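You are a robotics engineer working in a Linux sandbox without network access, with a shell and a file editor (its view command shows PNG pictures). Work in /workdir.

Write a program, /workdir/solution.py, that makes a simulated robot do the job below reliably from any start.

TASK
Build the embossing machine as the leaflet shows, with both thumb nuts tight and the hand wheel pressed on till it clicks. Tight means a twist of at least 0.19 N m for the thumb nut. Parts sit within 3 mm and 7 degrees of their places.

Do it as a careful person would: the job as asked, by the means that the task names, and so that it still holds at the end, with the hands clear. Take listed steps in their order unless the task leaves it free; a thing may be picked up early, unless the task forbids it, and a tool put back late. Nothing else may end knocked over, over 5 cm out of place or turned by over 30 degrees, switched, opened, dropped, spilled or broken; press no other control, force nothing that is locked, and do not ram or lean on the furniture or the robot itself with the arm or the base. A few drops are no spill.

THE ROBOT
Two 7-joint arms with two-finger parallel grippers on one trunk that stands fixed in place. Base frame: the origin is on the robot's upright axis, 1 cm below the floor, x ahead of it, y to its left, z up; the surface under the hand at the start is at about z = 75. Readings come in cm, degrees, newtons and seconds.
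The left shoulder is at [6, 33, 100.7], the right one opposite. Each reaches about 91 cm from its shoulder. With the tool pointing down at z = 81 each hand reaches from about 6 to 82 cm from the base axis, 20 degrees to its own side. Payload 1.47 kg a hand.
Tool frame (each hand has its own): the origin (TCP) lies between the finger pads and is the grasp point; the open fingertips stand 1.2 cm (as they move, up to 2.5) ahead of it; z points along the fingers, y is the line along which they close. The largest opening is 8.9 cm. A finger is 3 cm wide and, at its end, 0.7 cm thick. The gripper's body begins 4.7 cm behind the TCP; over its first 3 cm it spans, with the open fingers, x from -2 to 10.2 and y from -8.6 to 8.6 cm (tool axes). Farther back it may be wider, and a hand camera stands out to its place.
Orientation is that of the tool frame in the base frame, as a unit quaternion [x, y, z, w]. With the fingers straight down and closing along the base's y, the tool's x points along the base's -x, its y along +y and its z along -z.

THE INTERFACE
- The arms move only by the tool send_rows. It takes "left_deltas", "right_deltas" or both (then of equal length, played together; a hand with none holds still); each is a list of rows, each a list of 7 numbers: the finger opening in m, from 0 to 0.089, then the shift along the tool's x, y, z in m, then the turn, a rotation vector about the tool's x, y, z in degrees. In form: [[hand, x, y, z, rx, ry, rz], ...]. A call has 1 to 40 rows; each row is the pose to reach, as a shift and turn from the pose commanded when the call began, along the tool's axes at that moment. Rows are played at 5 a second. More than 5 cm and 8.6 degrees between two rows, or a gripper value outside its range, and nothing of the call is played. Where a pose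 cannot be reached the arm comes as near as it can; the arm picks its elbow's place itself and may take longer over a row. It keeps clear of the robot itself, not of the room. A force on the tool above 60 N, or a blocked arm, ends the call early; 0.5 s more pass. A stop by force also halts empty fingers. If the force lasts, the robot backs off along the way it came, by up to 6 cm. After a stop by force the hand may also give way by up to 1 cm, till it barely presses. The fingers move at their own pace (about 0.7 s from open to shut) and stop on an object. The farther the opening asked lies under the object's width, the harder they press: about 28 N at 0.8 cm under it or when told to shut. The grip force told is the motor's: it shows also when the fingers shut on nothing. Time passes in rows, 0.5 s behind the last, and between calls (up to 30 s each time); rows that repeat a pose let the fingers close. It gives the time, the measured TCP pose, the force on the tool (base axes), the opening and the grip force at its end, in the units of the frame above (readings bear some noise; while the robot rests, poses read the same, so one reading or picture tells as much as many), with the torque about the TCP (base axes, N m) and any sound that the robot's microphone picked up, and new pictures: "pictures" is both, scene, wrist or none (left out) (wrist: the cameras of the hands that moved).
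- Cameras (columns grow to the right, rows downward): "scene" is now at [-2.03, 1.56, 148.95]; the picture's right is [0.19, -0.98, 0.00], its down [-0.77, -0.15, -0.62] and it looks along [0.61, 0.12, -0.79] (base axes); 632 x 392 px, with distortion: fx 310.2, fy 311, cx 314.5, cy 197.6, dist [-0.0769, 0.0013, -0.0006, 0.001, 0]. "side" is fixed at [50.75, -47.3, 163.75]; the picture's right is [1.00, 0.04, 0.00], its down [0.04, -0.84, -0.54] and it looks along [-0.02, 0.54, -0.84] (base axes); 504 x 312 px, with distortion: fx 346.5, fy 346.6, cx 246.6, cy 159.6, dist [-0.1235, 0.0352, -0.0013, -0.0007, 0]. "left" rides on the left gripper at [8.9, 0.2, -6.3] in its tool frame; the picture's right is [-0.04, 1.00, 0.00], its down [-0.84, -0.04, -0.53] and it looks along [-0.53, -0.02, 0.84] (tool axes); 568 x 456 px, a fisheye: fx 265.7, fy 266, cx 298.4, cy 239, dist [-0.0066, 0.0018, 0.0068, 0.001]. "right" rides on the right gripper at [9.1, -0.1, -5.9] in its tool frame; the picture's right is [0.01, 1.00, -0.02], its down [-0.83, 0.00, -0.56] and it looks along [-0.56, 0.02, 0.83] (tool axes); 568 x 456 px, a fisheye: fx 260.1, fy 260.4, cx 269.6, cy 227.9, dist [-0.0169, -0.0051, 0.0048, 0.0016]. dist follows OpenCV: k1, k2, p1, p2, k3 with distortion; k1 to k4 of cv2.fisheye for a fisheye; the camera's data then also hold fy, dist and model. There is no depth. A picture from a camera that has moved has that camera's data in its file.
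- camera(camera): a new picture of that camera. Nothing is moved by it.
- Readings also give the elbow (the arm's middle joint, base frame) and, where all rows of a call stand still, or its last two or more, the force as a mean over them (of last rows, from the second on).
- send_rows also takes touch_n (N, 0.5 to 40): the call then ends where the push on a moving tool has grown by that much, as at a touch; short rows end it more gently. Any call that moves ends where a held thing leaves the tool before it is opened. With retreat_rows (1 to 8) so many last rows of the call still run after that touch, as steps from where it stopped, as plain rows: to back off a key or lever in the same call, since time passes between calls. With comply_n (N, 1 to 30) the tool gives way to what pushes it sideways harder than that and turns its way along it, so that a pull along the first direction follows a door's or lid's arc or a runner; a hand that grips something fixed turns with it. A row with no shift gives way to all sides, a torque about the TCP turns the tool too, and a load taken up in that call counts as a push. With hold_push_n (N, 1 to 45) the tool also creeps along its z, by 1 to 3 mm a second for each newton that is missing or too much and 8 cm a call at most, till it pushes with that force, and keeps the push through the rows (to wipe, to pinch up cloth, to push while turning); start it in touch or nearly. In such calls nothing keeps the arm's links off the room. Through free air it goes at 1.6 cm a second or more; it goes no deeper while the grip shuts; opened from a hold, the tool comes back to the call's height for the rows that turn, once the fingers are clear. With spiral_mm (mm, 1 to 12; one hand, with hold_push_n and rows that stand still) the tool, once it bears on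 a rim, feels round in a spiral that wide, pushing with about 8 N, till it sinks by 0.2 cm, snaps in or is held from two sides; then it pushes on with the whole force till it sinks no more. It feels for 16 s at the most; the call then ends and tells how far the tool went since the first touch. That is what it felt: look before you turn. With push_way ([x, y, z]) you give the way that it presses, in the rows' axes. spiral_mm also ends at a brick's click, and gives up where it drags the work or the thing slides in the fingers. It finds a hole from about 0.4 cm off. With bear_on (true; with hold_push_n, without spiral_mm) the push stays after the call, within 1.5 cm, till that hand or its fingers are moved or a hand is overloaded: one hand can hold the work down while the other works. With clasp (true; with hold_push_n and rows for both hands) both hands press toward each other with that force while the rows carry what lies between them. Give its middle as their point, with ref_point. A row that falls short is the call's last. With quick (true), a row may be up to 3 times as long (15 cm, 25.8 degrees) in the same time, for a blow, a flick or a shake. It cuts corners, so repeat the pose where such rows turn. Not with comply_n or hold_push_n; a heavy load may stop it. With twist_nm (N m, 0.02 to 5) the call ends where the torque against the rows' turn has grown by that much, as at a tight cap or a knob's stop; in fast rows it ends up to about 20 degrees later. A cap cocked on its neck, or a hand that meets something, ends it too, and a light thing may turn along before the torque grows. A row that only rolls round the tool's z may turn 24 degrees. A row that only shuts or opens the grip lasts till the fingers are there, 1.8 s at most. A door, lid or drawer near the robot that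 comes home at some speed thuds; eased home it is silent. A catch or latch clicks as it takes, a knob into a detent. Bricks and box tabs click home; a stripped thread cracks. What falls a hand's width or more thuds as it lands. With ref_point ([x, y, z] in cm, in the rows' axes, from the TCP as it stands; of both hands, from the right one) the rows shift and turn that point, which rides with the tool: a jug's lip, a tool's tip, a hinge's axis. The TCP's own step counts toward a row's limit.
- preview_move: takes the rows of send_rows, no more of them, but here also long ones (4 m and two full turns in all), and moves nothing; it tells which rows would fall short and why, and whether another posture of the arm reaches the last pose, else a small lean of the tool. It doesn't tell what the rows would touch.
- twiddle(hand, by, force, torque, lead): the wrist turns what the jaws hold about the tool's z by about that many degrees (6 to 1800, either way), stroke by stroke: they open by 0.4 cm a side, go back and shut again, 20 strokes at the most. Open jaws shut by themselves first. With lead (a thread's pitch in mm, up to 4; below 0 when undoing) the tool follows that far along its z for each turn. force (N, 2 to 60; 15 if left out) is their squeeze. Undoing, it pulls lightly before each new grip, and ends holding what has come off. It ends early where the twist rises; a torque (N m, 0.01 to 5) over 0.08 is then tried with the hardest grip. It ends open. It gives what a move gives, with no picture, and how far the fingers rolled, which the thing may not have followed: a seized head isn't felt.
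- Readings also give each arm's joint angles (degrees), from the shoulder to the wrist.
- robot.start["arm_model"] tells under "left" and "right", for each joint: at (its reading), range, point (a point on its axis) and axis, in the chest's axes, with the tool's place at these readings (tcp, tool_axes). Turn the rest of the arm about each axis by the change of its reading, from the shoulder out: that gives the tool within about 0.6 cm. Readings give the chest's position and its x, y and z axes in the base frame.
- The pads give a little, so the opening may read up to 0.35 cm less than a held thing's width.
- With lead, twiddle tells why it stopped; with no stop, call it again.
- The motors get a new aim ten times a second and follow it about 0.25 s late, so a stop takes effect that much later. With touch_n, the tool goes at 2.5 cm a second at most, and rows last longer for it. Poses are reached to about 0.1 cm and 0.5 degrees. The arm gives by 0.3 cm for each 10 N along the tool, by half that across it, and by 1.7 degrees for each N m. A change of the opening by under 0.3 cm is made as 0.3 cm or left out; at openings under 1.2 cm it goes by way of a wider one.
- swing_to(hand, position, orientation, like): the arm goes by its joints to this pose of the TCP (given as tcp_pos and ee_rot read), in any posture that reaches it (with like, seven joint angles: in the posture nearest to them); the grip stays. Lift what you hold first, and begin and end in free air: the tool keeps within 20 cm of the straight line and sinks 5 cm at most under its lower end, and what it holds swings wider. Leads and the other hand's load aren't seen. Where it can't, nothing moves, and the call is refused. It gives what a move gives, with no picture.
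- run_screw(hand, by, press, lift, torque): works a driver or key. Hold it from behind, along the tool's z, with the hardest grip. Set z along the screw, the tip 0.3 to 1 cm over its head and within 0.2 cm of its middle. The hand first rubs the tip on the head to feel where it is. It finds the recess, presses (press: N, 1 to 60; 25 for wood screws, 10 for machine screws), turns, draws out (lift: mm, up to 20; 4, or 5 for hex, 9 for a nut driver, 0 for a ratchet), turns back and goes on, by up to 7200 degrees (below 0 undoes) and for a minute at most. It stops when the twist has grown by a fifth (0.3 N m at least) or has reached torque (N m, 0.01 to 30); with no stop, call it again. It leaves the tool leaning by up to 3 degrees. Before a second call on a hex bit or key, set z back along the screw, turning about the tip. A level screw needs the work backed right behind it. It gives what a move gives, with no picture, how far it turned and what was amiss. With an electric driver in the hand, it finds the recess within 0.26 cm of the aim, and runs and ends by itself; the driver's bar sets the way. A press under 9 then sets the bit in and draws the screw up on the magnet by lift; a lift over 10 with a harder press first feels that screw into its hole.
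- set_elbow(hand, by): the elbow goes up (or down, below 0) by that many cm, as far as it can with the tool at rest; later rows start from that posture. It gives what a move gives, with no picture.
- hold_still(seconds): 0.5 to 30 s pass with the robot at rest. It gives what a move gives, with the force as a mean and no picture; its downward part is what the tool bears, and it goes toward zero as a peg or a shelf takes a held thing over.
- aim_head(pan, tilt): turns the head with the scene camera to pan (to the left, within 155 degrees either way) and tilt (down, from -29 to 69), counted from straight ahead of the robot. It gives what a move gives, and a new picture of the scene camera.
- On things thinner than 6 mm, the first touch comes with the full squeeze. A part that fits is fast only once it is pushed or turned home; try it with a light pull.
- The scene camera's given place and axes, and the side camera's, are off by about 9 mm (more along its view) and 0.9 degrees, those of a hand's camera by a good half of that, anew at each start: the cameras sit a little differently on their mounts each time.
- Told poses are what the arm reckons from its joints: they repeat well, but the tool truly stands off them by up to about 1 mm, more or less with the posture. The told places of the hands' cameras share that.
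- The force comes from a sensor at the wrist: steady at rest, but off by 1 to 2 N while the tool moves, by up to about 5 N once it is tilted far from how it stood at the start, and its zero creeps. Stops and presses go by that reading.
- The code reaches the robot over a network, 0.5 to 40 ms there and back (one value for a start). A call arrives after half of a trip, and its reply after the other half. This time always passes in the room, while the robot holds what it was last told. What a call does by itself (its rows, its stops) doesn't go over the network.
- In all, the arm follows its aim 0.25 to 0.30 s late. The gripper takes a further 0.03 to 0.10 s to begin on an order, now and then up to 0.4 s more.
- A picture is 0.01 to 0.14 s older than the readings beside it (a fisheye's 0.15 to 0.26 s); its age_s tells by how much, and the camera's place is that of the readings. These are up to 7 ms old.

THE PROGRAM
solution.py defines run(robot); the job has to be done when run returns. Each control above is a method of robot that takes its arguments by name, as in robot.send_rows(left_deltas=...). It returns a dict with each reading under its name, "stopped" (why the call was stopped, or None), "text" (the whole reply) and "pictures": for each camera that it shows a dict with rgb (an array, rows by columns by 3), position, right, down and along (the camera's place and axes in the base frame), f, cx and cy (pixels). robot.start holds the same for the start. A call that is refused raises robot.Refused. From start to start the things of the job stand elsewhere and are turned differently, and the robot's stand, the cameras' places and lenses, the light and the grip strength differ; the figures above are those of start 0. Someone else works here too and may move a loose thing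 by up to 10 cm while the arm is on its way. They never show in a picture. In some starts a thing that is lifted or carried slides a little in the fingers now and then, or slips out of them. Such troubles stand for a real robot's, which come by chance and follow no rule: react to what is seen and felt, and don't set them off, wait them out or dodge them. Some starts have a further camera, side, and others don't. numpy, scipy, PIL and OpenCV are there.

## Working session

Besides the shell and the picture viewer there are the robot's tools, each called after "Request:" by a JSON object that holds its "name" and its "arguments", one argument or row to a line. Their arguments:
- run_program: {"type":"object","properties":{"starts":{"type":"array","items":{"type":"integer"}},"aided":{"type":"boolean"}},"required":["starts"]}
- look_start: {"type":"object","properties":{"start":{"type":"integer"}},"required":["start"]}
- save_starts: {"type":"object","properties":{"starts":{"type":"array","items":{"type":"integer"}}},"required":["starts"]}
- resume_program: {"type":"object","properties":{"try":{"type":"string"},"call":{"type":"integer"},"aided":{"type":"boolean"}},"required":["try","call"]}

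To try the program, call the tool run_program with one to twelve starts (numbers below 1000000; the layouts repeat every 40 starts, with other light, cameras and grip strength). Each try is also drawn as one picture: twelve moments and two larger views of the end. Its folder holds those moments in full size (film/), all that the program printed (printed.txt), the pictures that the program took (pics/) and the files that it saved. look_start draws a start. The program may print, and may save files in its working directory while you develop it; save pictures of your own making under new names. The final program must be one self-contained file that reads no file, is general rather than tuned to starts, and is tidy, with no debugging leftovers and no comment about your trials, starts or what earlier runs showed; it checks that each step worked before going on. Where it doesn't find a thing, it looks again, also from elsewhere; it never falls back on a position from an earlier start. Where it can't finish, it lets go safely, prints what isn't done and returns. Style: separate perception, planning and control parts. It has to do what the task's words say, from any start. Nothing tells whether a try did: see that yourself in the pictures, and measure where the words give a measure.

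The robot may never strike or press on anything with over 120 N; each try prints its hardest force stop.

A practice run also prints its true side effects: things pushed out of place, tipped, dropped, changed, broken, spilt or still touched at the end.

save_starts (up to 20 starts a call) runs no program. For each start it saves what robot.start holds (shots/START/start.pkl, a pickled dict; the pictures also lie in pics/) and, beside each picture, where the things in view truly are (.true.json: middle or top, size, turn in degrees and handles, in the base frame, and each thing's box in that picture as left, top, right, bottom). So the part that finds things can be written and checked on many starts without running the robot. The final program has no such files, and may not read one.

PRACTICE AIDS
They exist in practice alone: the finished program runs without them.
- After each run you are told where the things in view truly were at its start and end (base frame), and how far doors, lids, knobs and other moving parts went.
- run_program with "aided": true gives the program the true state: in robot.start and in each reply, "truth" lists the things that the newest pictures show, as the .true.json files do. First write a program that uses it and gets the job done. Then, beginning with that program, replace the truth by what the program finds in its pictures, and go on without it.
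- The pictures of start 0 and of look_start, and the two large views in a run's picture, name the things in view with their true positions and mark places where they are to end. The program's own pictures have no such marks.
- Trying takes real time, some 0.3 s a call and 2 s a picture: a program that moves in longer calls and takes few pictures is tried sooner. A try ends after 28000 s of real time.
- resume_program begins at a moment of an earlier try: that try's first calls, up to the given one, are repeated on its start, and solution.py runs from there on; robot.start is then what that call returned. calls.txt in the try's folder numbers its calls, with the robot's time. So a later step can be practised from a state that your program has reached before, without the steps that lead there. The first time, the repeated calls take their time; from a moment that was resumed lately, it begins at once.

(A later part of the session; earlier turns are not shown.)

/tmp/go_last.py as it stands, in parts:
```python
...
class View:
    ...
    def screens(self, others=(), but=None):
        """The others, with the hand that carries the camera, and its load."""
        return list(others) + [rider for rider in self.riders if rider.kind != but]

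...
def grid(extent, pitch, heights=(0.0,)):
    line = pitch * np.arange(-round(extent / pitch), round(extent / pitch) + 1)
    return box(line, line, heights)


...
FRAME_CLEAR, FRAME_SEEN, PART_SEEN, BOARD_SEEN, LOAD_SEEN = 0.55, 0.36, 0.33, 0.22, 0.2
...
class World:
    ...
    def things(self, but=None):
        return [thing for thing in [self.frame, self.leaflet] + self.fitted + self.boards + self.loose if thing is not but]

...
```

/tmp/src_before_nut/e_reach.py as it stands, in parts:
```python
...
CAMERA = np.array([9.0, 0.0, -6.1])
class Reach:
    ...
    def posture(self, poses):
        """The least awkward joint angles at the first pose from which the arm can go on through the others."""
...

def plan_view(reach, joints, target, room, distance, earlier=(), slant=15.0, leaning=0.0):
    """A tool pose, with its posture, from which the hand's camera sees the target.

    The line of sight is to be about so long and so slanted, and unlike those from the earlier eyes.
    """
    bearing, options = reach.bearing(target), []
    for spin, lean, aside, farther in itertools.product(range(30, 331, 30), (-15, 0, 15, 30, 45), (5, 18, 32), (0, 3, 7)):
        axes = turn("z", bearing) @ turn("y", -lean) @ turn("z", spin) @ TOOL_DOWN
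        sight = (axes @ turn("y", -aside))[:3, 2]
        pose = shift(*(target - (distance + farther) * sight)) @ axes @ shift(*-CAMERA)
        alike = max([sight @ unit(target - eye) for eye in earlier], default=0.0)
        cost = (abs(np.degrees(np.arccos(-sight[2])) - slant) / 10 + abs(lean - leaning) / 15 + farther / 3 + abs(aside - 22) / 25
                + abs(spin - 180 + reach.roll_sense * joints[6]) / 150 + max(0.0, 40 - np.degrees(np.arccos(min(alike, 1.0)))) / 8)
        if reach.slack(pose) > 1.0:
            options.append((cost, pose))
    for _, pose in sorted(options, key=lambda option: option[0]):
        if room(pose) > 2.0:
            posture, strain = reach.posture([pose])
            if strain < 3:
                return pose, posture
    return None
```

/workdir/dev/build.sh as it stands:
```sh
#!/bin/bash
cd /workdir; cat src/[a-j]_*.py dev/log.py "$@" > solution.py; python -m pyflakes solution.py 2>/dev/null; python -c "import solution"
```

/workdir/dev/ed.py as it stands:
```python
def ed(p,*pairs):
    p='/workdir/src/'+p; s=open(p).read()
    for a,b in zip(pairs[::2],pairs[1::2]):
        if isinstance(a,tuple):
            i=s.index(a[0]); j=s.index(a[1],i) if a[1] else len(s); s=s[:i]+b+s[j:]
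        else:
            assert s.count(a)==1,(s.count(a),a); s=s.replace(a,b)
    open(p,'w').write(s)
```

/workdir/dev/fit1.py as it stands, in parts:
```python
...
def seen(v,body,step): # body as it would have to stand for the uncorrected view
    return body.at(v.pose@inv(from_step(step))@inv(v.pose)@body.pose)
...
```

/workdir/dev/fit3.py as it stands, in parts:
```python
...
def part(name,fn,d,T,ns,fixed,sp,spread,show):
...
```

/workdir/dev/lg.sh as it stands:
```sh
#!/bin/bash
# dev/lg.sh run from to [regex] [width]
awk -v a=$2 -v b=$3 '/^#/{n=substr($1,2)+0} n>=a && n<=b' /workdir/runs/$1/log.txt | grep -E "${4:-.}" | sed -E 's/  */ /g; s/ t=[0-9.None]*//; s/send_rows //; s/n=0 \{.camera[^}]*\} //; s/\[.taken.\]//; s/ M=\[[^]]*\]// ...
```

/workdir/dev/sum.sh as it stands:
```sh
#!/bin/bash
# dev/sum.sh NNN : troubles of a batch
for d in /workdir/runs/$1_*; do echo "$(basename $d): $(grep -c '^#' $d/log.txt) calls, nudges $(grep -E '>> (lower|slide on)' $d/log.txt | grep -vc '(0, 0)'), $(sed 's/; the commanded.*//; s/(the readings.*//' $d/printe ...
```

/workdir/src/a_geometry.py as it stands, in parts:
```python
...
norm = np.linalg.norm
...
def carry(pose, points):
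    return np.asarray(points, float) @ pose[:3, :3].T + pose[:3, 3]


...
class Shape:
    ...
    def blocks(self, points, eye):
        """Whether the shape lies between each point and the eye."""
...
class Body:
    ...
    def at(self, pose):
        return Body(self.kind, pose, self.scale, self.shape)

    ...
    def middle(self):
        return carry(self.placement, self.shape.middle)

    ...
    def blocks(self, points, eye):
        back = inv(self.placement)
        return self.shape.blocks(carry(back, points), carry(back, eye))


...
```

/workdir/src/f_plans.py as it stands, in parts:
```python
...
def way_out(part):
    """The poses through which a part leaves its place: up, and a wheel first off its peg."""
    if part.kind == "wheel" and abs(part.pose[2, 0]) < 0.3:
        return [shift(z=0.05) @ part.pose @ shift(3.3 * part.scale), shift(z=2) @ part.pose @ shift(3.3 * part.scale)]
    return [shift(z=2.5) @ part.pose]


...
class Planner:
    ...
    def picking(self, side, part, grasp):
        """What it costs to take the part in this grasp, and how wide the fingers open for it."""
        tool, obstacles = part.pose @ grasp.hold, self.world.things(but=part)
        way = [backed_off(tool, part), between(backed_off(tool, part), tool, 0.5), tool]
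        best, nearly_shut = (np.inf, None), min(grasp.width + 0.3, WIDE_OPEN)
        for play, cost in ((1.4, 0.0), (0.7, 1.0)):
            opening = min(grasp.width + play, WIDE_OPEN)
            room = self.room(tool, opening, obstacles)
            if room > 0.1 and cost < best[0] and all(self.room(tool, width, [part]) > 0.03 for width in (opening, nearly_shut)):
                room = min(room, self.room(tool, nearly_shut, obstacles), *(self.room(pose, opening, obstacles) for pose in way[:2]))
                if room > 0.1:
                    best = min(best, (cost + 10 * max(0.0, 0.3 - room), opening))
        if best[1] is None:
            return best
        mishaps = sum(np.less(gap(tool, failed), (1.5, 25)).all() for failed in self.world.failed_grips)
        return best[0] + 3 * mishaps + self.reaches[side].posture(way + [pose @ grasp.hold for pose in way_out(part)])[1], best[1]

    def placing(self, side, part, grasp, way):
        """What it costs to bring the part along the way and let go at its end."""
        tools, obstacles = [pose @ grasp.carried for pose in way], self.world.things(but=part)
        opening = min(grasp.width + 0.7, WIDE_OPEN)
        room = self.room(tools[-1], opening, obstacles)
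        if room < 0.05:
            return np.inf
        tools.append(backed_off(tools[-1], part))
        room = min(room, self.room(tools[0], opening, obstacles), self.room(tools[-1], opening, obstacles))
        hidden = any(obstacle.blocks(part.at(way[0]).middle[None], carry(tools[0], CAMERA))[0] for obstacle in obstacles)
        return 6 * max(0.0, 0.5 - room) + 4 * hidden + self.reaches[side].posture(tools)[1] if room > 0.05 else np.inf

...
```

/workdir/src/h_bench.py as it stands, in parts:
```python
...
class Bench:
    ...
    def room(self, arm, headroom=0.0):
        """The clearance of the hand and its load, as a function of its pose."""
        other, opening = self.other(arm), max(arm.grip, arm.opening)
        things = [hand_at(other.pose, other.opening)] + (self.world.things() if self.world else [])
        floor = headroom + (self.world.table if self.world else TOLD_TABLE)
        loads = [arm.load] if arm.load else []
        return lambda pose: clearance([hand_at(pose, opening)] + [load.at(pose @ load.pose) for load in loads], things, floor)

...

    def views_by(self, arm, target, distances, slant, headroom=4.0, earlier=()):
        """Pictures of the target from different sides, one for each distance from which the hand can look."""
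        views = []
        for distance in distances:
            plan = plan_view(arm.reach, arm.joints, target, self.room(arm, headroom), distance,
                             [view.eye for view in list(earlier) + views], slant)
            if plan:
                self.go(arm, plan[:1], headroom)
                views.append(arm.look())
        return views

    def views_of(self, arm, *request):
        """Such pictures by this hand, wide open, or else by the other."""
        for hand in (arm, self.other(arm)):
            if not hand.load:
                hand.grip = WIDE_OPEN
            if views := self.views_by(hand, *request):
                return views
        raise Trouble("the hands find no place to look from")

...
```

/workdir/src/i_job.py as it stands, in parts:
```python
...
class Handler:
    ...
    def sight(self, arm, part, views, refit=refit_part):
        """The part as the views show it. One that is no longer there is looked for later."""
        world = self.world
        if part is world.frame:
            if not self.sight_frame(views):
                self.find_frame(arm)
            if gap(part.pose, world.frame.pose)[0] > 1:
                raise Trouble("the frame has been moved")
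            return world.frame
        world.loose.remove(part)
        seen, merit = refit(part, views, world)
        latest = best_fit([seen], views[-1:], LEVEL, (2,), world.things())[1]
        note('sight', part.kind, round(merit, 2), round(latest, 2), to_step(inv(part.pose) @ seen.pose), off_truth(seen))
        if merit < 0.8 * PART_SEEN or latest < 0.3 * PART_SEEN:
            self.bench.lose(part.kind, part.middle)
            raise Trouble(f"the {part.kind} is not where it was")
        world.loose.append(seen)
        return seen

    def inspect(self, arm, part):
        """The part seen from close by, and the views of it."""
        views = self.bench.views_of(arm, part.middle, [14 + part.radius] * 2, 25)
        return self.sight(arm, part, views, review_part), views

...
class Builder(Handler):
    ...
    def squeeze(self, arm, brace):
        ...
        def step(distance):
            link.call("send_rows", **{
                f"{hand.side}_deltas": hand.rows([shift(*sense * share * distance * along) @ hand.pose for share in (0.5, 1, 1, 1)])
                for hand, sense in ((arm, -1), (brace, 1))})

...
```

```bash
cd /workdir && grep -n "=====" runs/041_start42/log.txt | tail -16; dev/lg.sh 041_start42 330 700 '>> (sight|found|TROU)|camera' 200 | tail -75 | head -50
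```

```text
444:>> ===== thumb nut at the gear end call 328 cpu 66
458:>> ===== thumb nut at the gear end call 338 cpu 67
499:>> ===== thumb nut at the gear end hover call 370 cpu 70
632:>> ===== thumb nut at the wheel end call 482 cpu 72
645:>> ===== thumb nut at the wheel end call 491 cpu 73
666:>> ===== thumb nut at the wheel end call 508 cpu 75
688:>> ===== thumb nut at the wheel end call 526 cpu 77
709:>> ===== thumb nut at the wheel end call 543 cpu 78
731:>> ===== thumb nut at the wheel end call 561 cpu 80
752:>> ===== thumb nut at the wheel end call 578 cpu 82
774:>> ===== thumb nut at the wheel end call 596 cpu 83
795:>> ===== thumb nut at the wheel end call 613 cpu 85
817:>> ===== thumb nut at the wheel end call 631 cpu 86
838:>> ===== thumb nut at the wheel end call 648 cpu 88
860:>> ===== thumb nut at the wheel end call 666 cpu 89
881:>> ===== built call 683 cpu 91
#526 camera right view 97 
>> sight nut 0.77 0.0 [ 0.04 0.03 -0.01 0. 0. -0. ] e [ 0.02 0.04 -0.01] yaw 40.8 tilt 0
>> TROUBLE the nut is not where it was
#529 camera right view 98 
#532 camera right view 99 
#537 camera right view 100 
>> found nut [(0.75, 0, [54.7, -48.3, 75.7])]
#540 camera right view 101 
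#543 camera right view 102 
>> sight nut 0.14 0.0 [ 0.03 0.01 -0.05 0. 0. -0. ] e [0.01 0.07 0.03] yaw 41.7 tilt 0
>> TROUBLE the nut is not where it was
#546 camera right view 103 
#549 camera right view 104 
#554 camera right view 105 
>> found nut [(0.79, 0, [54.7, -48.3, 75.7])]
#557 camera right view 106 
#561 camera right view 107 
>> sight nut 0.74 0.0 [ 0.08 0.01 -0.03 0. 0. 0. ] e [0.04 0.03 0.01] yaw 39.9 tilt 0
>> TROUBLE the nut is not where it was
#564 camera right view 108 
#567 camera right view 109 
#572 camera right view 110 
>> found nut [(0.82, 1, [54.7, -48.2, 75.6])]
#575 camera right view 111 
#578 camera right view 112 
>> sight nut 0.25 0.0 [ 0.02 -0.04 0.07 -0.51 -0.1 0. ] e [-0. 0.05 0.02] yaw 39.9 tilt 0
>> TROUBLE the nut is not where it was
#581 camera right view 113 
#584 camera right view 114 
#589 camera right view 115 
>> found nut [(0.82, 0, [54.7, -48.3, 75.6])]
#592 camera right view 116 
#596 camera right view 117 
>> sight nut 0.74 0.0 [ 0.04 -0.01 0.08 -0.36 0.27 0. ] e [0.03 0.03 0. ] yaw 40.9 tilt 0
>> TROUBLE the nut is not where it was
#599 camera right view 118 
#602 camera right view 119 
#607 camera right view 120 
>> found nut [(0.74, 0, [54.7, -48.3, 75.7])]
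#610 camera right view 121 
#613 camera right view 122 
>> sight nut 0.0 0.0 [ 0.06 -0.02 -0.05 0. 0. -0. ] e [0.01 0.03 0.02] yaw 40.0 tilt 0
>> TROUBLE the nut is not where it was
#616 camera right view 123 
#619 camera right view 124 
#624 camera right view 125 
>> found nut [(0.75, 0, [54.7, -48.3, 75.7])]
#627 camera right view 126 
#631 camera right view 127 
>> sight nut 0.78 0.0 [ 0.07 0.01 -0.02 0. 0. 0. ] e [ 0.02 0.05 -0. ] yaw 41.2 tilt 0
```

```bash
cd /workdir && sed -n 95,202p src/a_geometry.py
```

```text
    def __init__(self, solids, spacing, holes=()):
        self.solids, self.holes = solids, holes
        self.corners = np.vstack(solids)
        self.low, self.high = self.corners.min(0), self.corners.max(0)
        self.middle, self.radius = (self.low + self.high) / 2, norm(self.high - self.low) / 2
        hulls = [ConvexHull(corners) for corners in solids]
        faces = [np.unique(hull.equations.round(6), axis=0) for hull in hulls]
        self.faces = np.vstack(faces).astype(np.float32)
        self.first_face = np.cumsum([0] + [len(f) for f in faces[:-1]])
        edges = np.vstack([self._edge_points(hull, spacing) for hull in hulls])
        edges = np.vstack([edges[self._is_crease(edges)]] + [self._rim_points(*hole) for hole in holes])
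        self.points, self.tangents, self.side_a, self.side_b = edges.transpose(1, 0, 2)
        self.sharp = (self.side_a * self.side_b).sum(1) < np.cos(np.radians(40))
        self.watched = np.ones(len(self.points), bool)
        surface = np.vstack([self.corners, self.points])
        self.probes = surface[np.unique(np.floor(surface / 0.45), axis=0, return_index=True)[1]]

    @staticmethod
    def _edge_points(hull, spacing):
        rows = []
        for face, (corners, neighbours) in enumerate(zip(hull.simplices, hull.neighbors)):
            for k, other in enumerate(neighbours):
                side_a, side_b = hull.equations[face, :3], hull.equations[other, :3]
                if other > face and side_a @ side_b < 0.9999:
                    a, b = hull.points[np.delete(corners, k)]
                    count = max(1, round(norm(b - a) / spacing))
                    rows += [(a + (b - a) * (i + 0.5) / count, unit(b - a), side_a, side_b) for i in range(count)]
        return np.array(rows)

    def _is_crease(self, edges):
        """False for edges that are buried, or that are only the seam of two solids in a flat face."""
        points, tangents, side = edges[:, 0], edges[:, 1], edges[:, 2]
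        across = np.cross(tangents, side)
        filled = sum(self.distance(points + 0.02 * (np.cos(a) * side + np.sin(a) * across)) < 1e-4
                     for a in np.radians([-95, -85, 0, 85, 95, 180]))
        return (filled < 3) | (filled == 4) | (filled == 5)

    @staticmethod
    def _rim_points(centre, radius, facing=1.0):
        up = np.array([0.0, 0.0, facing])
        spokes = [np.array([np.cos(a), np.sin(a), 0.0]) for a in np.arange(16) * np.pi / 8]
        return np.array([(centre + radius * spoke, np.cross(up, spoke), up, up - spoke) for spoke in spokes]) \
            / np.array([1, 1, 1, np.sqrt(2)])[:, None]

    def distance(self, points):
        """How far points lie outside the shape at least; below zero inside."""
        heights = points.astype(np.float32) @ self.faces[:, :3].T + self.faces[:, 3]
        return np.maximum.reduceat(heights, self.first_face, axis=1).min(1)

    def blocks(self, points, eye):
        """Whether the shape lies between each point and the eye."""
        near = points.astype(np.float32) @ self.faces[:, :3].T + self.faces[:, 3]
        far = self.faces[:, :3] @ eye.astype(np.float32) + self.faces[:, 3]
        with np.errstate(divide="ignore", invalid="ignore"):
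            crossing = near / (near - far)
        enter = np.maximum.reduceat(np.where(near > 0, np.where(far > 0, 2, crossing), 0), self.first_face, axis=1)
        leave = np.minimum.reduceat(np.where((near <= 0) & (far > 0), crossing, 1), self.first_face, axis=1)
        return (enter < leave).any(1)

    def edges_seen(self, eye):
        """Indices of the edge points that show from the eye."""
        toward = eye - self.points
        front_a, front_b = (toward * self.side_a).sum(1) > 0, (toward * self.side_b).sum(1) > 0
        index = np.flatnonzero(self.watched & np.where(self.sharp, front_a | front_b, front_a ^ front_b))
        lifted = self.points[index] + 0.03 * unit(toward[index]) + 0.003 * (self.side_a + self.side_b)[index]
        return index[~self.blocks(lifted, eye)]


class Body:
    """A shape at a place in the room."""

    def __init__(self, kind, pose, scale=1.0, shape=None):
        self.kind, self.pose, self.scale = kind, pose, scale
        self.shape = shape or kit_shape(kind)

    def at(self, pose):
        return Body(self.kind, pose, self.scale, self.shape)

    @property
    def placement(self):
        return self.pose @ np.diag([self.scale] * 3 + [1.0])

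    @property
    def middle(self):
        return carry(self.placement, self.shape.middle)

    @property
    def radius(self):
        return self.scale * self.shape.radius

    @property
    def probes(self):
        return carry(self.placement, self.shape.probes)

    def distance(self, points):
        return self.scale * self.shape.distance(carry(inv(self.placement), points))

    def blocks(self, points, eye):
        back = inv(self.placement)
        return self.shape.blocks(carry(back, points), carry(back, eye))


def set_on(body, spot, axes):
    """The pose with these axes in which the body stands over the spot and touches its level."""
    turned = body.at(axes)
    return shift(*spot - np.r_[turned.middle[:2], carry(turned.placement, body.shape.corners)[:, 2].min()]) @ axes
```

```bash
cd /workdir && sed -n 1,110p src/c_vision.py
```

```text
# =====================================================================================================
# Perception: pictures, and the matching of shapes against them
# =====================================================================================================

class View:
    """One picture, with its lens and its camera's place."""

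    def __init__(self, picture, tool=None, opening=None, mount_error=None):
        self.rgb = np.asarray(picture["rgb"], np.float32)
        self.focal = np.array([picture["f"], picture.get("fy", picture["f"])])
        self.centre = np.array([picture["cx"], picture["cy"]])
        self.fisheye = picture.get("model") == "fisheye"
        self.lens = np.asarray(picture.get("dist", np.zeros(5)), float)
        self.told = shift(*picture["position"])
        axes = np.array([picture["right"], picture["down"], picture["along"]], float).T
        self.told[:3, :3] = Rotation.from_matrix(axes).as_matrix()
        self.tool = tool
        self.riders = [] if tool is None else [Body("hand", tool, shape=hand_shape(round(opening, 1), False))]
        self.pads = None if tool is None else Body("pads", tool, shape=pads_shape(round(opening, 2)))
        self.correct(np.eye(4) if mount_error is None else mount_error)
        self.smooth = cv2.GaussianBlur(self.rgb, (0, 0), 0.6)
        self.usable = self._usable_pixels()
        self._edge_maps = {}

    def correct(self, mount_error):
        self.mount_error, self.pose = mount_error, self.told @ mount_error
        self.eye = self.pose[:3, 3]

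    def _usable_pixels(self):
        """All but the margin, and the black corners of a fisheye's picture."""
        usable = np.zeros(self.rgb.shape[:2], bool)
        usable[4:-4, 4:-4] = True
        if self.fisheye:
            rows, columns = np.indices(usable.shape)
            radius = np.hypot(columns - self.centre[0], rows - self.centre[1])
            usable &= radius < np.percentile(radius[self.smooth.max(2) > 30], 99.8) - 6
        return usable

    def _bend(self, angle):
        k1, k2, k3, k4 = self.lens[:4].tolist()
        square = angle * angle
        return angle * (1 + square * (k1 + square * (k2 + square * (k3 + square * k4))))

    def pixels_of_local(self, local):
        if self.fisheye:
            aside = np.hypot(local[..., 0], local[..., 1]) + 1e-12
            flat = local[..., :2] * (self._bend(np.arctan2(aside, local[..., 2])) / aside)[..., None]
        else:
            x, y = np.moveaxis(local[..., :2] / np.maximum(local[..., 2:], 1e-3), -1, 0)
            k1, k2, p1, p2, k3 = self.lens
            r2 = np.minimum(x * x + y * y, 3.0)
            radial = 1 + r2 * (k1 + r2 * (k2 + r2 * k3))
            flat = np.stack([x * radial + 2 * p1 * x * y + p2 * (r2 + 2 * x * x),
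                             y * radial + 2 * p2 * x * y + p1 * (r2 + 2 * y * y)], -1)
        return flat * self.focal + self.centre

    def pixels(self, points):
        return self.pixels_of_local((points - self.eye) @ self.pose[:3, :3])

    def rays(self, pixels):
        flat = (np.asarray(pixels, float) - self.centre) / self.focal
        if self.fisheye:
            bent = norm(flat, axis=-1, keepdims=True) + 1e-12
            angle = bent
            for _ in range(8):
                angle = angle + bent - self._bend(angle)
            local = np.concatenate([flat * np.sin(angle) / bent, np.cos(angle)], -1)
        else:
            flat = cv2.undistortPoints(flat.reshape(-1, 1, 2), np.eye(3), self.lens).reshape(flat.shape)
            local = unit(np.concatenate([flat, np.ones_like(flat[..., :1])], -1))
        return local @ self.pose[:3, :3].T

    def cells(self, pixels):
        """Row and column indices of pixel places, held within the picture."""
        rows, columns = self.usable.shape
        return (np.clip(pixels[..., 1] + 0.5, 0, rows - 1).astype(int),
                np.clip(pixels[..., 0] + 0.5, 0, columns - 1).astype(int))

    def colours(self, pixels):
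        grid = pixels.astype(np.float32).reshape(len(pixels), -1, 2)
        return cv2.remap(self.smooth, grid, None, cv2.INTER_CUBIC).reshape(pixels.shape[:-1] + (3,))

    def tint(self, pixels, colour):
        """How strongly the pixels have that colour, on a logarithmic scale."""
        red, green, blue = np.log(self.smooth[self.cells(pixels)] + 10).T
        return {"purple": 3 * (0.65 * blue + 0.35 * red - green), "brass": (red + green) / 2 - blue,
                "white": np.minimum(2.5 * blue - 1.5 * red, 4 * green - 3 * blue), "dark": -np.maximum(green, blue)}[colour]

    def screens(self, others=(), but=None):
        """The others, with the hand that carries the camera, and its load."""
        return list(others) + [rider for rider in self.riders if rider.kind != but]

    def shows(self, points, screens=()):
        """Whether points lie in the picture, and behind none of the screens."""
        seen = self.usable[self.cells(self.pixels(points))]
        for screen in screens:
            toward = unit(points - self.eye)
            passing = norm(np.cross(toward, screen.middle - self.eye), axis=1) < screen.radius
            index = np.flatnonzero(seen & passing)
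            if len(index):
                seen[index] = ~screen.blocks(points[index] - 0.15 * toward[index], self.eye)
        return seen

    def outline(self, body, screens=()):
        """Indices, pixels and pixel normals of the body's edge points that this view shows."""
        placement = body.placement
        index = body.shape.edges_seen(carry(inv(placement), self.eye))
        screens = screens if body.kind == "pads" else self.screens(screens, body.kind)
        index = index[self.shows(carry(placement, body.shape.points[index]), screens)]
        pixels = self.pixels(carry(placement, body.shape.points[index]))
```

```bash
cd /workdir && PYTHONPATH=dev python - <<'EOF'
from ed import ed
ed('e_reach.py',
'''def plan_view(reach, joints, target, room, distance, earlier=(), slant=15.0, leaning=0.0):''',
'''def hidden(target, eye, screens):
    """The share of a small patch round the target that the screens hide from the eye."""
    patch = target + grid(0.8, 0.8)
    return np.mean(np.any([screen.blocks(patch, eye) for screen in screens if norm(screen.middle - target) < screen.radius + 6], axis=0))


def plan_view(reach, joints, target, room, distance, slant, earlier, screens):''',
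'''    The line of sight is to be about so long and so slanted, and unlike those from the earlier eyes.''',
'''    The line of sight is to be about so long and so slanted, unlike those from the earlier eyes, and clear of the screens.''',
'abs(lean - leaning) / 15', 'abs(lean) / 15',
'''            options.append((cost, pose))
    for _, pose''', '''            options.append((cost + 8 * hidden(target, carry(pose, CAMERA), screens), pose))
    for _, pose''')
ed('h_bench.py',
'headroom=4.0, earlier=()):', 'headroom=4.0, earlier=(), screens=()):',
'''self.room(arm, headroom), distance,
                             [view.eye for view in list(earlier) + views], slant)''', '''self.room(arm, headroom), distance, slant,
                             [view.eye for view in list(earlier) + views], screens)''',
'def views_of(self, arm, *request):', 'def views_of(self, arm, *request, screens=()):',
'self.views_by(hand, *request)', 'self.views_by(hand, *request, screens=screens)')
ed('f_plans.py',
'''        return best[0] + 3 * mishaps + self.reaches[side].posture(way + [pose @ grasp.hold for pose in way_out(part)])[1], best[1]''',
'''        strain = self.reaches[side].posture(way + [pose @ grasp.hold for pose in way_out(part)])[1]
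        return best[0] + 3 * mishaps + 3 * hidden(part.middle, carry(way[0], CAMERA), obstacles) * (part.radius < 3) + strain, best[1]''',
'''        hidden = any(obstacle.blocks(part.at(way[0]).middle[None], carry(tools[0], CAMERA))[0] for obstacle in obstacles)
        return 6 * max(0.0, 0.5 - room) + 4 * hidden +''', '''        unseen = any(obstacle.blocks(part.at(way[0]).middle[None], carry(tools[0], CAMERA))[0] for obstacle in obstacles)
        return 6 * max(0.0, 0.5 - room) + 4 * unseen +''')
ed('i_job.py',
'''        if merit < 0.8 * PART_SEEN or latest < 0.3 * PART_SEEN:''',
'''        if merit < 0.8 * PART_SEEN or latest < 0.3 * PART_SEEN and hidden(seen.middle, views[-1].eye, world.loose + [world.frame]) < 0.3:''',
'''[14 + part.radius] * 2, 25)
        return self.sight''', '''[14 + part.radius] * 2, 25, screens=self.world.things(but=part))
        return self.sight''')
EOF
grep -n "def grid" -A8 src/a_geometry.py; cat dev/resume.sh; cat /tmp/one.py; cat /tmp/rest.py
```

```text
#!/bin/bash
# dev/resume.sh run call script : build a solution.py that restores the state and runs script's go(builder, *extra)
cd /workdir; python - "$1" "$2" > /tmp/restore.py <<'P'
import sys,base64,zlib
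d=base64.b64encode(zlib.compress(open(f'runs/{sys.argv[1]}/state_{sys.argv[2]}.pkl','rb').read()))
print(f'''
def run(robot):
    import base64, zlib
    d = _pk.loads(zlib.decompress(base64.b64decode({d!r}))); _N[0] = {sys.argv[2]} + 1
    robot.start.update(robot.hold_still(seconds=0.5)); robot.start['arm_model'] = d['model']
    bench = Bench(robot); w = bench.world = World(Body(*d['frame']), Body(*d['leaflet']))
    w.boards = [Body(*x) for x in d['boards']]; w.loose = [Body(*x) for x in d['loose']]; w.built = {{k: Body(*x) for k, x in d['built'].items()}}; w.edge = d['edge']; w.table = d['table']
    for s, a in d['arms'].items():
        bench.arms[s].__dict__.update(a); bench.arms[s].load = a['load'] and Body(*a['load'])
    bench.parked = {{bench.arms[s] for s in d['parked']}}
    B = Builder(bench); B.taken_from = w.frame.middle; B.open_seats = [s for s in B.open_seats if s.name not in w.built or s.name == d['name']]
    go(B, *d['extra'])
''')
P
dev/build.sh /tmp/restore.py $3
def go(B, *extra):
    print(B.bench.link.persist(B.open_seats[0].name, lambda: B.complete(B.open_seats[0]), 6))
def go(B, *extra):
    B.build()
    print('open', [s.name for s in B.open_seats])
```

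```bash
cd /workdir && PYTHONPATH=dev python - <<'EOF'
from ed import ed
ed('i_job.py', 'world.loose + [world.frame]) < 0.3:', 'world.things()) < 0.5:')
EOF
grep -n "def grid" -A6 src/*.py; dev/resume.sh 041_start42 482 /tmp/one.py
```

```text
src/c_vision.py:281:def grid(extent, pitch, heights=(0.0,)):
src/c_vision.py-282-    line = pitch * np.arange(-round(extent / pitch), round(extent / pitch) + 1)
src/c_vision.py-283-    return box(line, line, heights)
src/c_vision.py-284-
src/c_vision.py-285-
```

Request:
{"name": "resume_program", "arguments": {
  "try": "041_start42",
  "call": 482,
  "aided": true
}}

```text
start 42: the program ran to its end; ended at 1264 s after 157 calls; force stops 0; side effects: none; picture: runs/042_start42/film.png
truly, at the start (base frame, cm): long roller middle [54.4, 11.5, 77.1], turned 165.0 degrees; short roller middle [61.0, 10.5, 77.1], turned 165.0 degrees; top bridge middle [68.3, 1.4, 76.6], turned 74.0 degrees; bearing block middle [49.3, -32.6, 76.0], turned -147.0 degrees; bearing block middle [42.5, -33.0, 76.0], turned -79.0 degrees; bearing block middle [52.1, -50.3, 76.0], turned -118.0 degrees; bearing block middle [47.6, -51.1, 76.0], turned -87.0 degrees; feed platform middle [57.3, -37.4, 77.0], turned -90.0 degrees; feed platform middle [58.7, -49.3, 77.0], turned 82.0 degrees; thumb nut middle [53.0, -45.8, 75.7], turned 130.0 degrees; thumb nut middle [44.9, -48.6, 75.7], turned -13.0 degrees; hand wheel middle [48.1, -37.2, 78.3], turned 86.0 degrees; fittings board middle [51.2, -43.0, 77.0], turned -94.0 degrees; embosser frame middle [56.6, -12.8, 80.3], turned -122.0 degrees; roller board middle [61.8, 10.0, 75.5], turned -105.0 degrees
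truly, at the end (base frame, cm): long roller middle [56.3, -13.3, 79.0], turned 148.0 degrees; short roller middle [56.7, -12.7, 82.0], turned 148.0 degrees; top bridge middle [56.5, -12.8, 85.8], turned -122.0 degrees; bearing block middle [59.2, -8.5, 80.5], turned 62.0 degrees; bearing block middle [53.8, -17.2, 80.5], turned -121.0 degrees; bearing block middle [53.9, -17.1, 83.5], turned -122.0 degrees; bearing block middle [59.2, -8.4, 83.5], turned 56.0 degrees; feed platform middle [57.3, -37.4, 77.0], turned -90.0 degrees; feed platform middle [58.7, -49.3, 77.0], turned 82.0 degrees; thumb nut middle [55.1, -18.4, 85.9], turned -15.0 degrees; thumb nut middle [57.9, -7.3, 85.9], turned -157.0 degrees; hand wheel middle [48.1, -37.2, 78.3], turned 86.0 degrees; embosser frame middle [56.5, -12.8, 80.3], turned -122.0 degrees; fittings board middle [51.2, -43.0, 77.0], turned -94.0 degrees; embosser leaflet middle [85.8, -16.0, 87.6], turned -109.0 degrees; roller board middle [61.8, 10.0, 75.5], turned -105.0 degrees
The nut is tightened to 0.33 N m.
True
```

```bash
cd /workdir && dev/build.sh; dev/sum.sh 041 60; grep -H "wedged\|tight way" runs/041_*/log.txt | cut -c1-120; echo; grep -h ">> weight" runs/041_*/log.txt | awk '{k=$3; if($3=="long"||$3=="short") v=$5; else v=$4; if(!(k in mx)||v>mx[k])mx[k]=v; if(!(k in mn)||v<mn[k])mn[k]=v} END{for(k in mx) print k, mn[k], mx[k]}'; grep -B14 -A3 "missed the nut" runs/041_start44/log.txt | sed -E 's/  */ /g; s/ t=[0-9.None]*//; s/send_rows //; s/ M=\[[^]]*\]//' | cut -c1-200
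```

```text
041_start42: 684 calls, nudges 4, upper bearing block at the wheel end: the right arm did not |thumb nut at the gear end: the nut is not where it was|The nut is tightened to 0.36 N m.|12 thumb nut at the wheel end: the nut is not where it was|Not done: thumb nut at the wheel end, rear feed platform, fr|
041_start43: 692 calls, nudges 0, The nut is tightened to 0.32 N m.|thumb nut at the wheel end: the nut is not where it was|The nut is tightened to 0.34 N m.|The machine is built.|
041_start44: 780 calls, nudges 0, The nut is tightened to 0.32 N m.|thumb nut at the wheel end: the fingers missed the nut|The nut is tightened to 0.36 N m.|The machine is built.|
041_start47: 840 calls, nudges 2, upper bearing block at the wheel end: the block is not where|The nut is tightened to 0.32 N m.|The nut is tightened to 0.33 N m.|The machine is built.|
041_start53: 740 calls, nudges 0, lower bearing block at the gear end: the right arm did not a|upper bearing block at the gear end: the block is not where |The nut is tightened to 0.33 N m.|The nut is tightened to 0.35 N m.|rear feed platform: the right arm did not arrive: stopped in|The machine is built.|
041_start57: 694 calls, nudges 1, 2 The nut is tightened to 0.34 N m.|The machine is built.|
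041_start61: 734 calls, nudges 0, The nut is tightened to 0.32 N m.|The nut is tightened to 0.33 N m.|The machine is built.|
041_start62: 1022 calls, nudges 14, lower bearing block at the gear end: the right arm did not a|lower bearing block at the wheel end: the block is not where|The nut is tightened to 0.34 N m.|thumb nut at the wheel end: the right arm did not arrive: st|The nut is tightened to 0.33 N m.|The machine is built.|
041_start92: 830 calls, nudges 0, lower bearing block at the gear end: the left arm did not ar|The nut is tightened to 0.36 N m.|The nut is tightened to 0.33 N m.|The machine is built.|
041_start94: 1017 calls, nudges 2, lower bearing block at the gear end: the fingers missed the |The nut is tightened to 0.32 N m.|The nut is tightened to 0.34 N m.|The machine is built.|
runs/041_start42/log.txt:>> tight way 1.51 1.04 1.66
runs/041_start42/log.txt:>> tight way 2.16 2.29 2.33
runs/041_start42/log.txt:>> tight way 0.06 2.87 0.06
runs/041_start43/log.txt:>> tight way 1.12 1.78 1.39
runs/041_start43/log.txt:>> tight way 1.28 1.73 3.0
runs/041_start43/log.txt:>> tight way 2.03 3.0 2.27
runs/041_start43/log.txt:>> tight way 1.08 1.12 2.1
runs/041_start44/log.txt:>> tight way 0.49 0.37 3.0
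runs/041_start44/log.txt:>> wedged
runs/041_start44/log.txt:>> tight way 1.35 2.42 1.38
runs/041_start44/log.txt:>> tight way 1.39 1.65 3.0
runs/041_start44/log.txt:>> tight way 1.16 0.68 1.31
runs/041_start44/log.txt:>> tight way 1.19 1.71 3.0
runs/041_start44/log.txt:>> tight way 0.65 3.0 1.19
runs/041_start44/log.txt:>> tight way 0.68 1.19 3.0
runs/041_start47/log.txt:>> tight way 0.34 0.24 3.0
runs/041_start47/log.txt:>> wedged
runs/041_start47/log.txt:>> tight way 1.04 1.8 1.16
runs/041_start47/log.txt:>> tight way 1.0 1.39 3.0
runs/041_start47/log.txt:>> tight way 1.92 3.0 2.18
runs/041_start47/log.txt:>> tight way 1.23 1.34 3.0
runs/041_start53/log.txt:>> tight way 0.44 0.28 3.0
runs/041_start53/log.txt:>> tight way 1.09 2.47 1.23
runs/041_start53/log.txt:>> tight way 1.05 3.0 1.18
runs/041_start53/log.txt:>> tight way 1.26 1.43 3.0
runs/041_start57/log.txt:>> tight way 1.06 1.11 1.12
runs/041_start57/log.txt:>> tight way 1.37 1.94 1.37
runs/041_start57/log.txt:>> tight way 1.07 2.44 1.35
runs/041_start57/log.txt:>> tight way 1.13 1.67 3.0
runs/041_start57/log.txt:>> tight way 0.95 1.01 3.0
runs/041_start61/log.txt:>> tight way 0.71 0.72 2.67
runs/041_start61/log.txt:>> tight way 1.12 2.44 1.3
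runs/041_start61/log.txt:>> tight way 1.24 1.67 3.0
runs/041_start61/log.txt:>> tight way 1.1 3.0 1.2
runs/041_start62/log.txt:>> tight way 0.8 0.71 1.61
runs/041_start62/log.txt:>> tight way 1.01 1.94 1.13
runs/041_start62/log.txt:>> tight way 0.63 1.02 3.0
runs/041_start62/log.txt:>> tight way 1.83 3.0 2.17
runs/041_start62/log.txt:>> tight way 1.06 1.07 3.0
runs/041_start92/log.txt:>> tight way 0.52 0.44 1.6
runs/041_start92/log.txt:>> tight way 0.99 1.84 1.25
runs/041_start92/log.txt:>> tight way 1.12 1.59 3.0
runs/041_start92/log.txt:>> tight way 1.86 3.0 2.17
runs/041_start92/log.txt:>> tight way 1.06 1.07 3.0
runs/041_start94/log.txt:>> tight way 0.65 2.44 1.24
runs/041_start94/log.txt:>> tight way 2.06 3.0 2.19
runs/041_start94/log.txt:>> tight way 1.33 1.23 2.14

wheel 0.18 0.79
nut -0.13 0.51
block -0.25 0.7
platform 0.08 1.06
short 1.33 2.43
long 1.33 2.77
bridge 0.43 1.2
#433 right n=5 {'touch_n': 6.0} p=[62.09, 0.98, 89.12] F=[0.6, -2.7, 0.2] w=3.04/0.0 q=[19, 43, 19, 69, -14, 70, -42] ["stopped in row 3 (right hand): the force on the tool changed by as much as was a
>> wedged
#434 right n=1 {} p=[62.08, 0.99, 89.12] F=[2.1, -3.1, 0.3] w=3.04/0.1 q=[19, 43, 19, 69, -14, 70, -42] 
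#435 right n=6 {} p=[61.89, 1.32, 89.09] F=[-0.4, 1.9, 0.3] w=3.04/0.1 q=[15, 45, 26, 68, -19, 72, -84] 
#436 right n=5 {'touch_n': 12.0} p=[61.81, 1.26, 89.13] F=[0.6, 1.5, -1.5] w=3.04/0.1 q=[15, 45, 26, 69, -19, 72, -84] ["stopped in row 4 (right hand): the force on the tool changed by as much as was 
#437 hold_still right n=0 {'seconds': 0.5} p=[61.85, 1.29, 89.12] F=[-2.49, 0.3, -0.44] w=3.12/1.1 q=[15, 45, 27, 68, -19, 72, -84] 
#438 camera right n=0 {'camera': 'right'} view 77 ['taken']
>> frame 0.08 [0.06 0.01 0. 0. 0. 0.15] true-est [ 1.92 -2.97 -0.07] yaw 29.7 tilt 0
>> frame moved? 0.88 [ 1.95 -2.97 -0.01 0. 0. 30.14] true-est [ 0.03 0. -0.06] yaw -0.3 tilt 0
#439 right n=4 {} p=[61.96, 0.54, 90.07] F=[-1.1, 0.5, -17.9] w=3.36/0.1 q=[14, 42, 27, 72, -19, 69, -84] 
#440 right n=6 {} p=[62.03, 0.57, 90.91] F=[0.3, -0.4, -0.3] w=3.4/0.1 q=[24, 40, 11, 71, -8, 70, -1] 
#441 right n=8 {'touch_n': 4.0} p=[61.97, 0.59, 90.5] F=[0.4, -0.4, 0.2] w=3.4/0.2 q=[24, 40, 11, 70, -8, 70, 0] ["stopped in row 5 (right hand): the force on the tool changed by as much as was asked;
#442 right n=2 {} p=[61.97, 0.58, 90.5] F=[0.43, -0.36, 0.01] w=3.4/0.0 q=[24, 40, 11, 70, -8, 70, 0] 
#443 right n=4 {} p=[61.9, 0.66, 92.17] F=[0.5, -0.3, 0.0] w=3.4/0.1 q=[24, 40, 11, 68, -7, 72, 0] 
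>> TROUBLE the fingers missed the nut
>> ===== thumb nut at the wheel end call 443 cpu 68
#444 hold_still right n=0 {'seconds': 0.5} p=[61.91, 0.64, 92.15] F=[0.55, -0.27, -0.07] w=3.4/0.1 q=[24, 40, 11, 68, -7, 72, 0] 
#445 camera right n=0 {'camera': 'right'} view 78 ['taken']
```

```bash
cd /workdir && grep -B14 -A3 "missed the block" runs/041_start94/log.txt | sed -E 's/  */ /g; s/ t=[0-9.None]*//; s/send_rows //; s/ M=\[[^]]*\]//' | cut -c1-200; for r in 94 62; do grep "=====" runs/041_start$r/log.txt | grep -v hover | awk '{printf "%s%s:%s ", $3,$4,$(NF-2)}'; echo; grep -c ">> stroke" runs/041_start$r/log.txt; done; grep -h "frame moved" -B1 runs/041_*/log.txt | grep -v "^--" | paste - - | sed -E 's/  */ /g; s/true-est//g' | awk '{a=$3; for(i=4;i<=NF;i++) if($i=="moved?") b=$(i+1); if (b>a+0.1) print}' | cut -c1-220
```

```text
#95 swing_to left n=0 {} p=[64.05, -5.78, 82.87] F=[-0.1, -0.2, 0.4] w=8.85/0.1 q=[33, 57, 1, 54, -1, 70, -30] 
#96 hold_still right n=0 {'seconds': 0.5} p=[32.04, -41.97, 112.08] F=[0.12, 0.36, -0.17] w=8.88/0.0 q=[0, -39, -12, 124, -7, 94, 129] 
#97 camera left n=0 {'camera': 'left'} view 23 ['taken']
>> sight block 0.69 0.7 [ 0.02 -0.08 -0.1 1.48 -0.89 -1.04] true-est [-0.01 -0. 0.14] yaw -0.1 tilt 0
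#98 left n=26 {} p=[63.48, -8.5, 81.47] F=[-0.05, -0.24, 0.24] w=3.16/0.0 q=[43, 67, -18, 39, 13, 77, 90] 
#99 swing_to left n=0 {} p=[63.46, -8.52, 81.48] F=[0.1, -0.3, 0.5] w=3.16/0.1 q=[37, 66, 0, 39, -4, 77, 95] 
#100 hold_still right n=0 {'seconds': 0.5} p=[32.05, -41.96, 112.08] F=[0.66, 0.11, -0.03] w=8.88/0.1 q=[0, -39, -12, 124, -7, 94, 129] 
#101 camera left n=0 {'camera': 'left'} view 24 ['taken']
>> sight block 0.67 0.62 [ 0.01 0.01 0. -0.83 0.13 -0.55] true-est [ 0.01 -0. 0.14] yaw 0.5 tilt 0
#102 left n=12 {'touch_n': 4.0} p=[63.41, -8.24, 78.37] F=[0.15, 0.01, 0.45] w=3.16/0.0 q=[37, 65, 0, 46, -4, 70, 94] 
#103 left n=5 {'touch_n': 4.0} p=[63.49, -8.19, 78.06] F=[-0.05, -0.17, 0.33] w=3.16/0.1 q=[37, 65, 0, 46, -4, 70, 95] 
#104 left n=2 {} p=[63.49, -8.19, 78.06] F=[-0.06, -0.16, 0.32] w=0.28/0.0 q=[37, 65, 0, 46, -4, 70, 95] 
#105 left n=2 {} p=[63.49, -8.19, 78.06] F=[-0.07, -0.16, 0.32] w=3.08/0.0 q=[37, 65, 0, 46, -4, 70, 95] 
#106 left n=6 {} p=[63.36, -8.39, 81.49] F=[0.2, 0.1, -0.4] w=3.08/0.1 q=[37, 63, 0, 44, -4, 73, 95] 
>> TROUBLE the fingers missed the block
>> ===== lower bearing block at the gear end call 106 cpu 51
#107 left n=6 {} p=[62.13, -9.99, 84.37] F=[0.24, -0.33, 0.56] w=8.85/0.1 q=[37, 60, 2, 45, -1, 74, 94] 
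#108 hold_still right n=0 {'seconds': 0.5} p=[32.05, -41.97, 112.08] F=[0.47, 0.04, -0.02] w=8.88/0.0 q=[0, -39, -12, 124, -7, 94, 129] 
longroller:51 lowerbearing:90 lowerbearing:106 lowerbearing:157 shortroller:210 upperbearing:238 upperbearing:338 topbridge:389 thumbnut:418 thumbnut:566 rearfeed:875 frontfeed:916 handwheel:945 builtcall:1002 
37
longroller:53 lowerbearing:94 lowerbearing:109 lowerbearing:154 lowerbearing:165 shortroller:202 upperbearing:231 upperbearing:285 topbridge:359 thumbnut:391 thumbnut:514 thumbnut:528 rearfeed:849 frontfeed:900 handwheel:971 builtcall:1019 
40
>> frame 0.08 [0.06 0.01 0. 0. 0. 0.15]  [ 1.92 -2.97 -0.07] yaw 29.7 tilt 0	>> frame moved? 0.88 [ 1.95 -2.97 -0.01 0. 0. 30.14]  [ 0.03 0. -0.06] yaw -0.3 tilt 0
>> frame 0.04 [-0.15 -0.22 -0. 0. 0. -0.81]  [ 2.66 -3.08 -0.08] yaw 41.0 tilt 0	>> frame moved? 0.87 [ 2.52 -3.23 -0. 0. 0. 40.55]  [-0. -0.06 -0.07] yaw -0.3 tilt 0
>> frame 0.15 [-0.07 -0.04 -0. 0. 0. -0.03]  [-0.84 4.25 0.02] yaw 21.5 tilt 0	>> frame moved? 0.81 [-0.87 4.28 -0. 0. 0. 21.15]  [-0.05 -0.08 0.02] yaw 0.3 tilt 0
>> frame 0.25 [ 0.13 -0.16 0. 0. 0. 7.04]  [-0.46 -0.54 0.01] yaw 8.9 tilt 0	>> frame moved? 0.76 [-0.34 -0.6 -0.01 0. 0. 15.26]  [ 0. -0.09 0.03] yaw 0.7 tilt 0
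```

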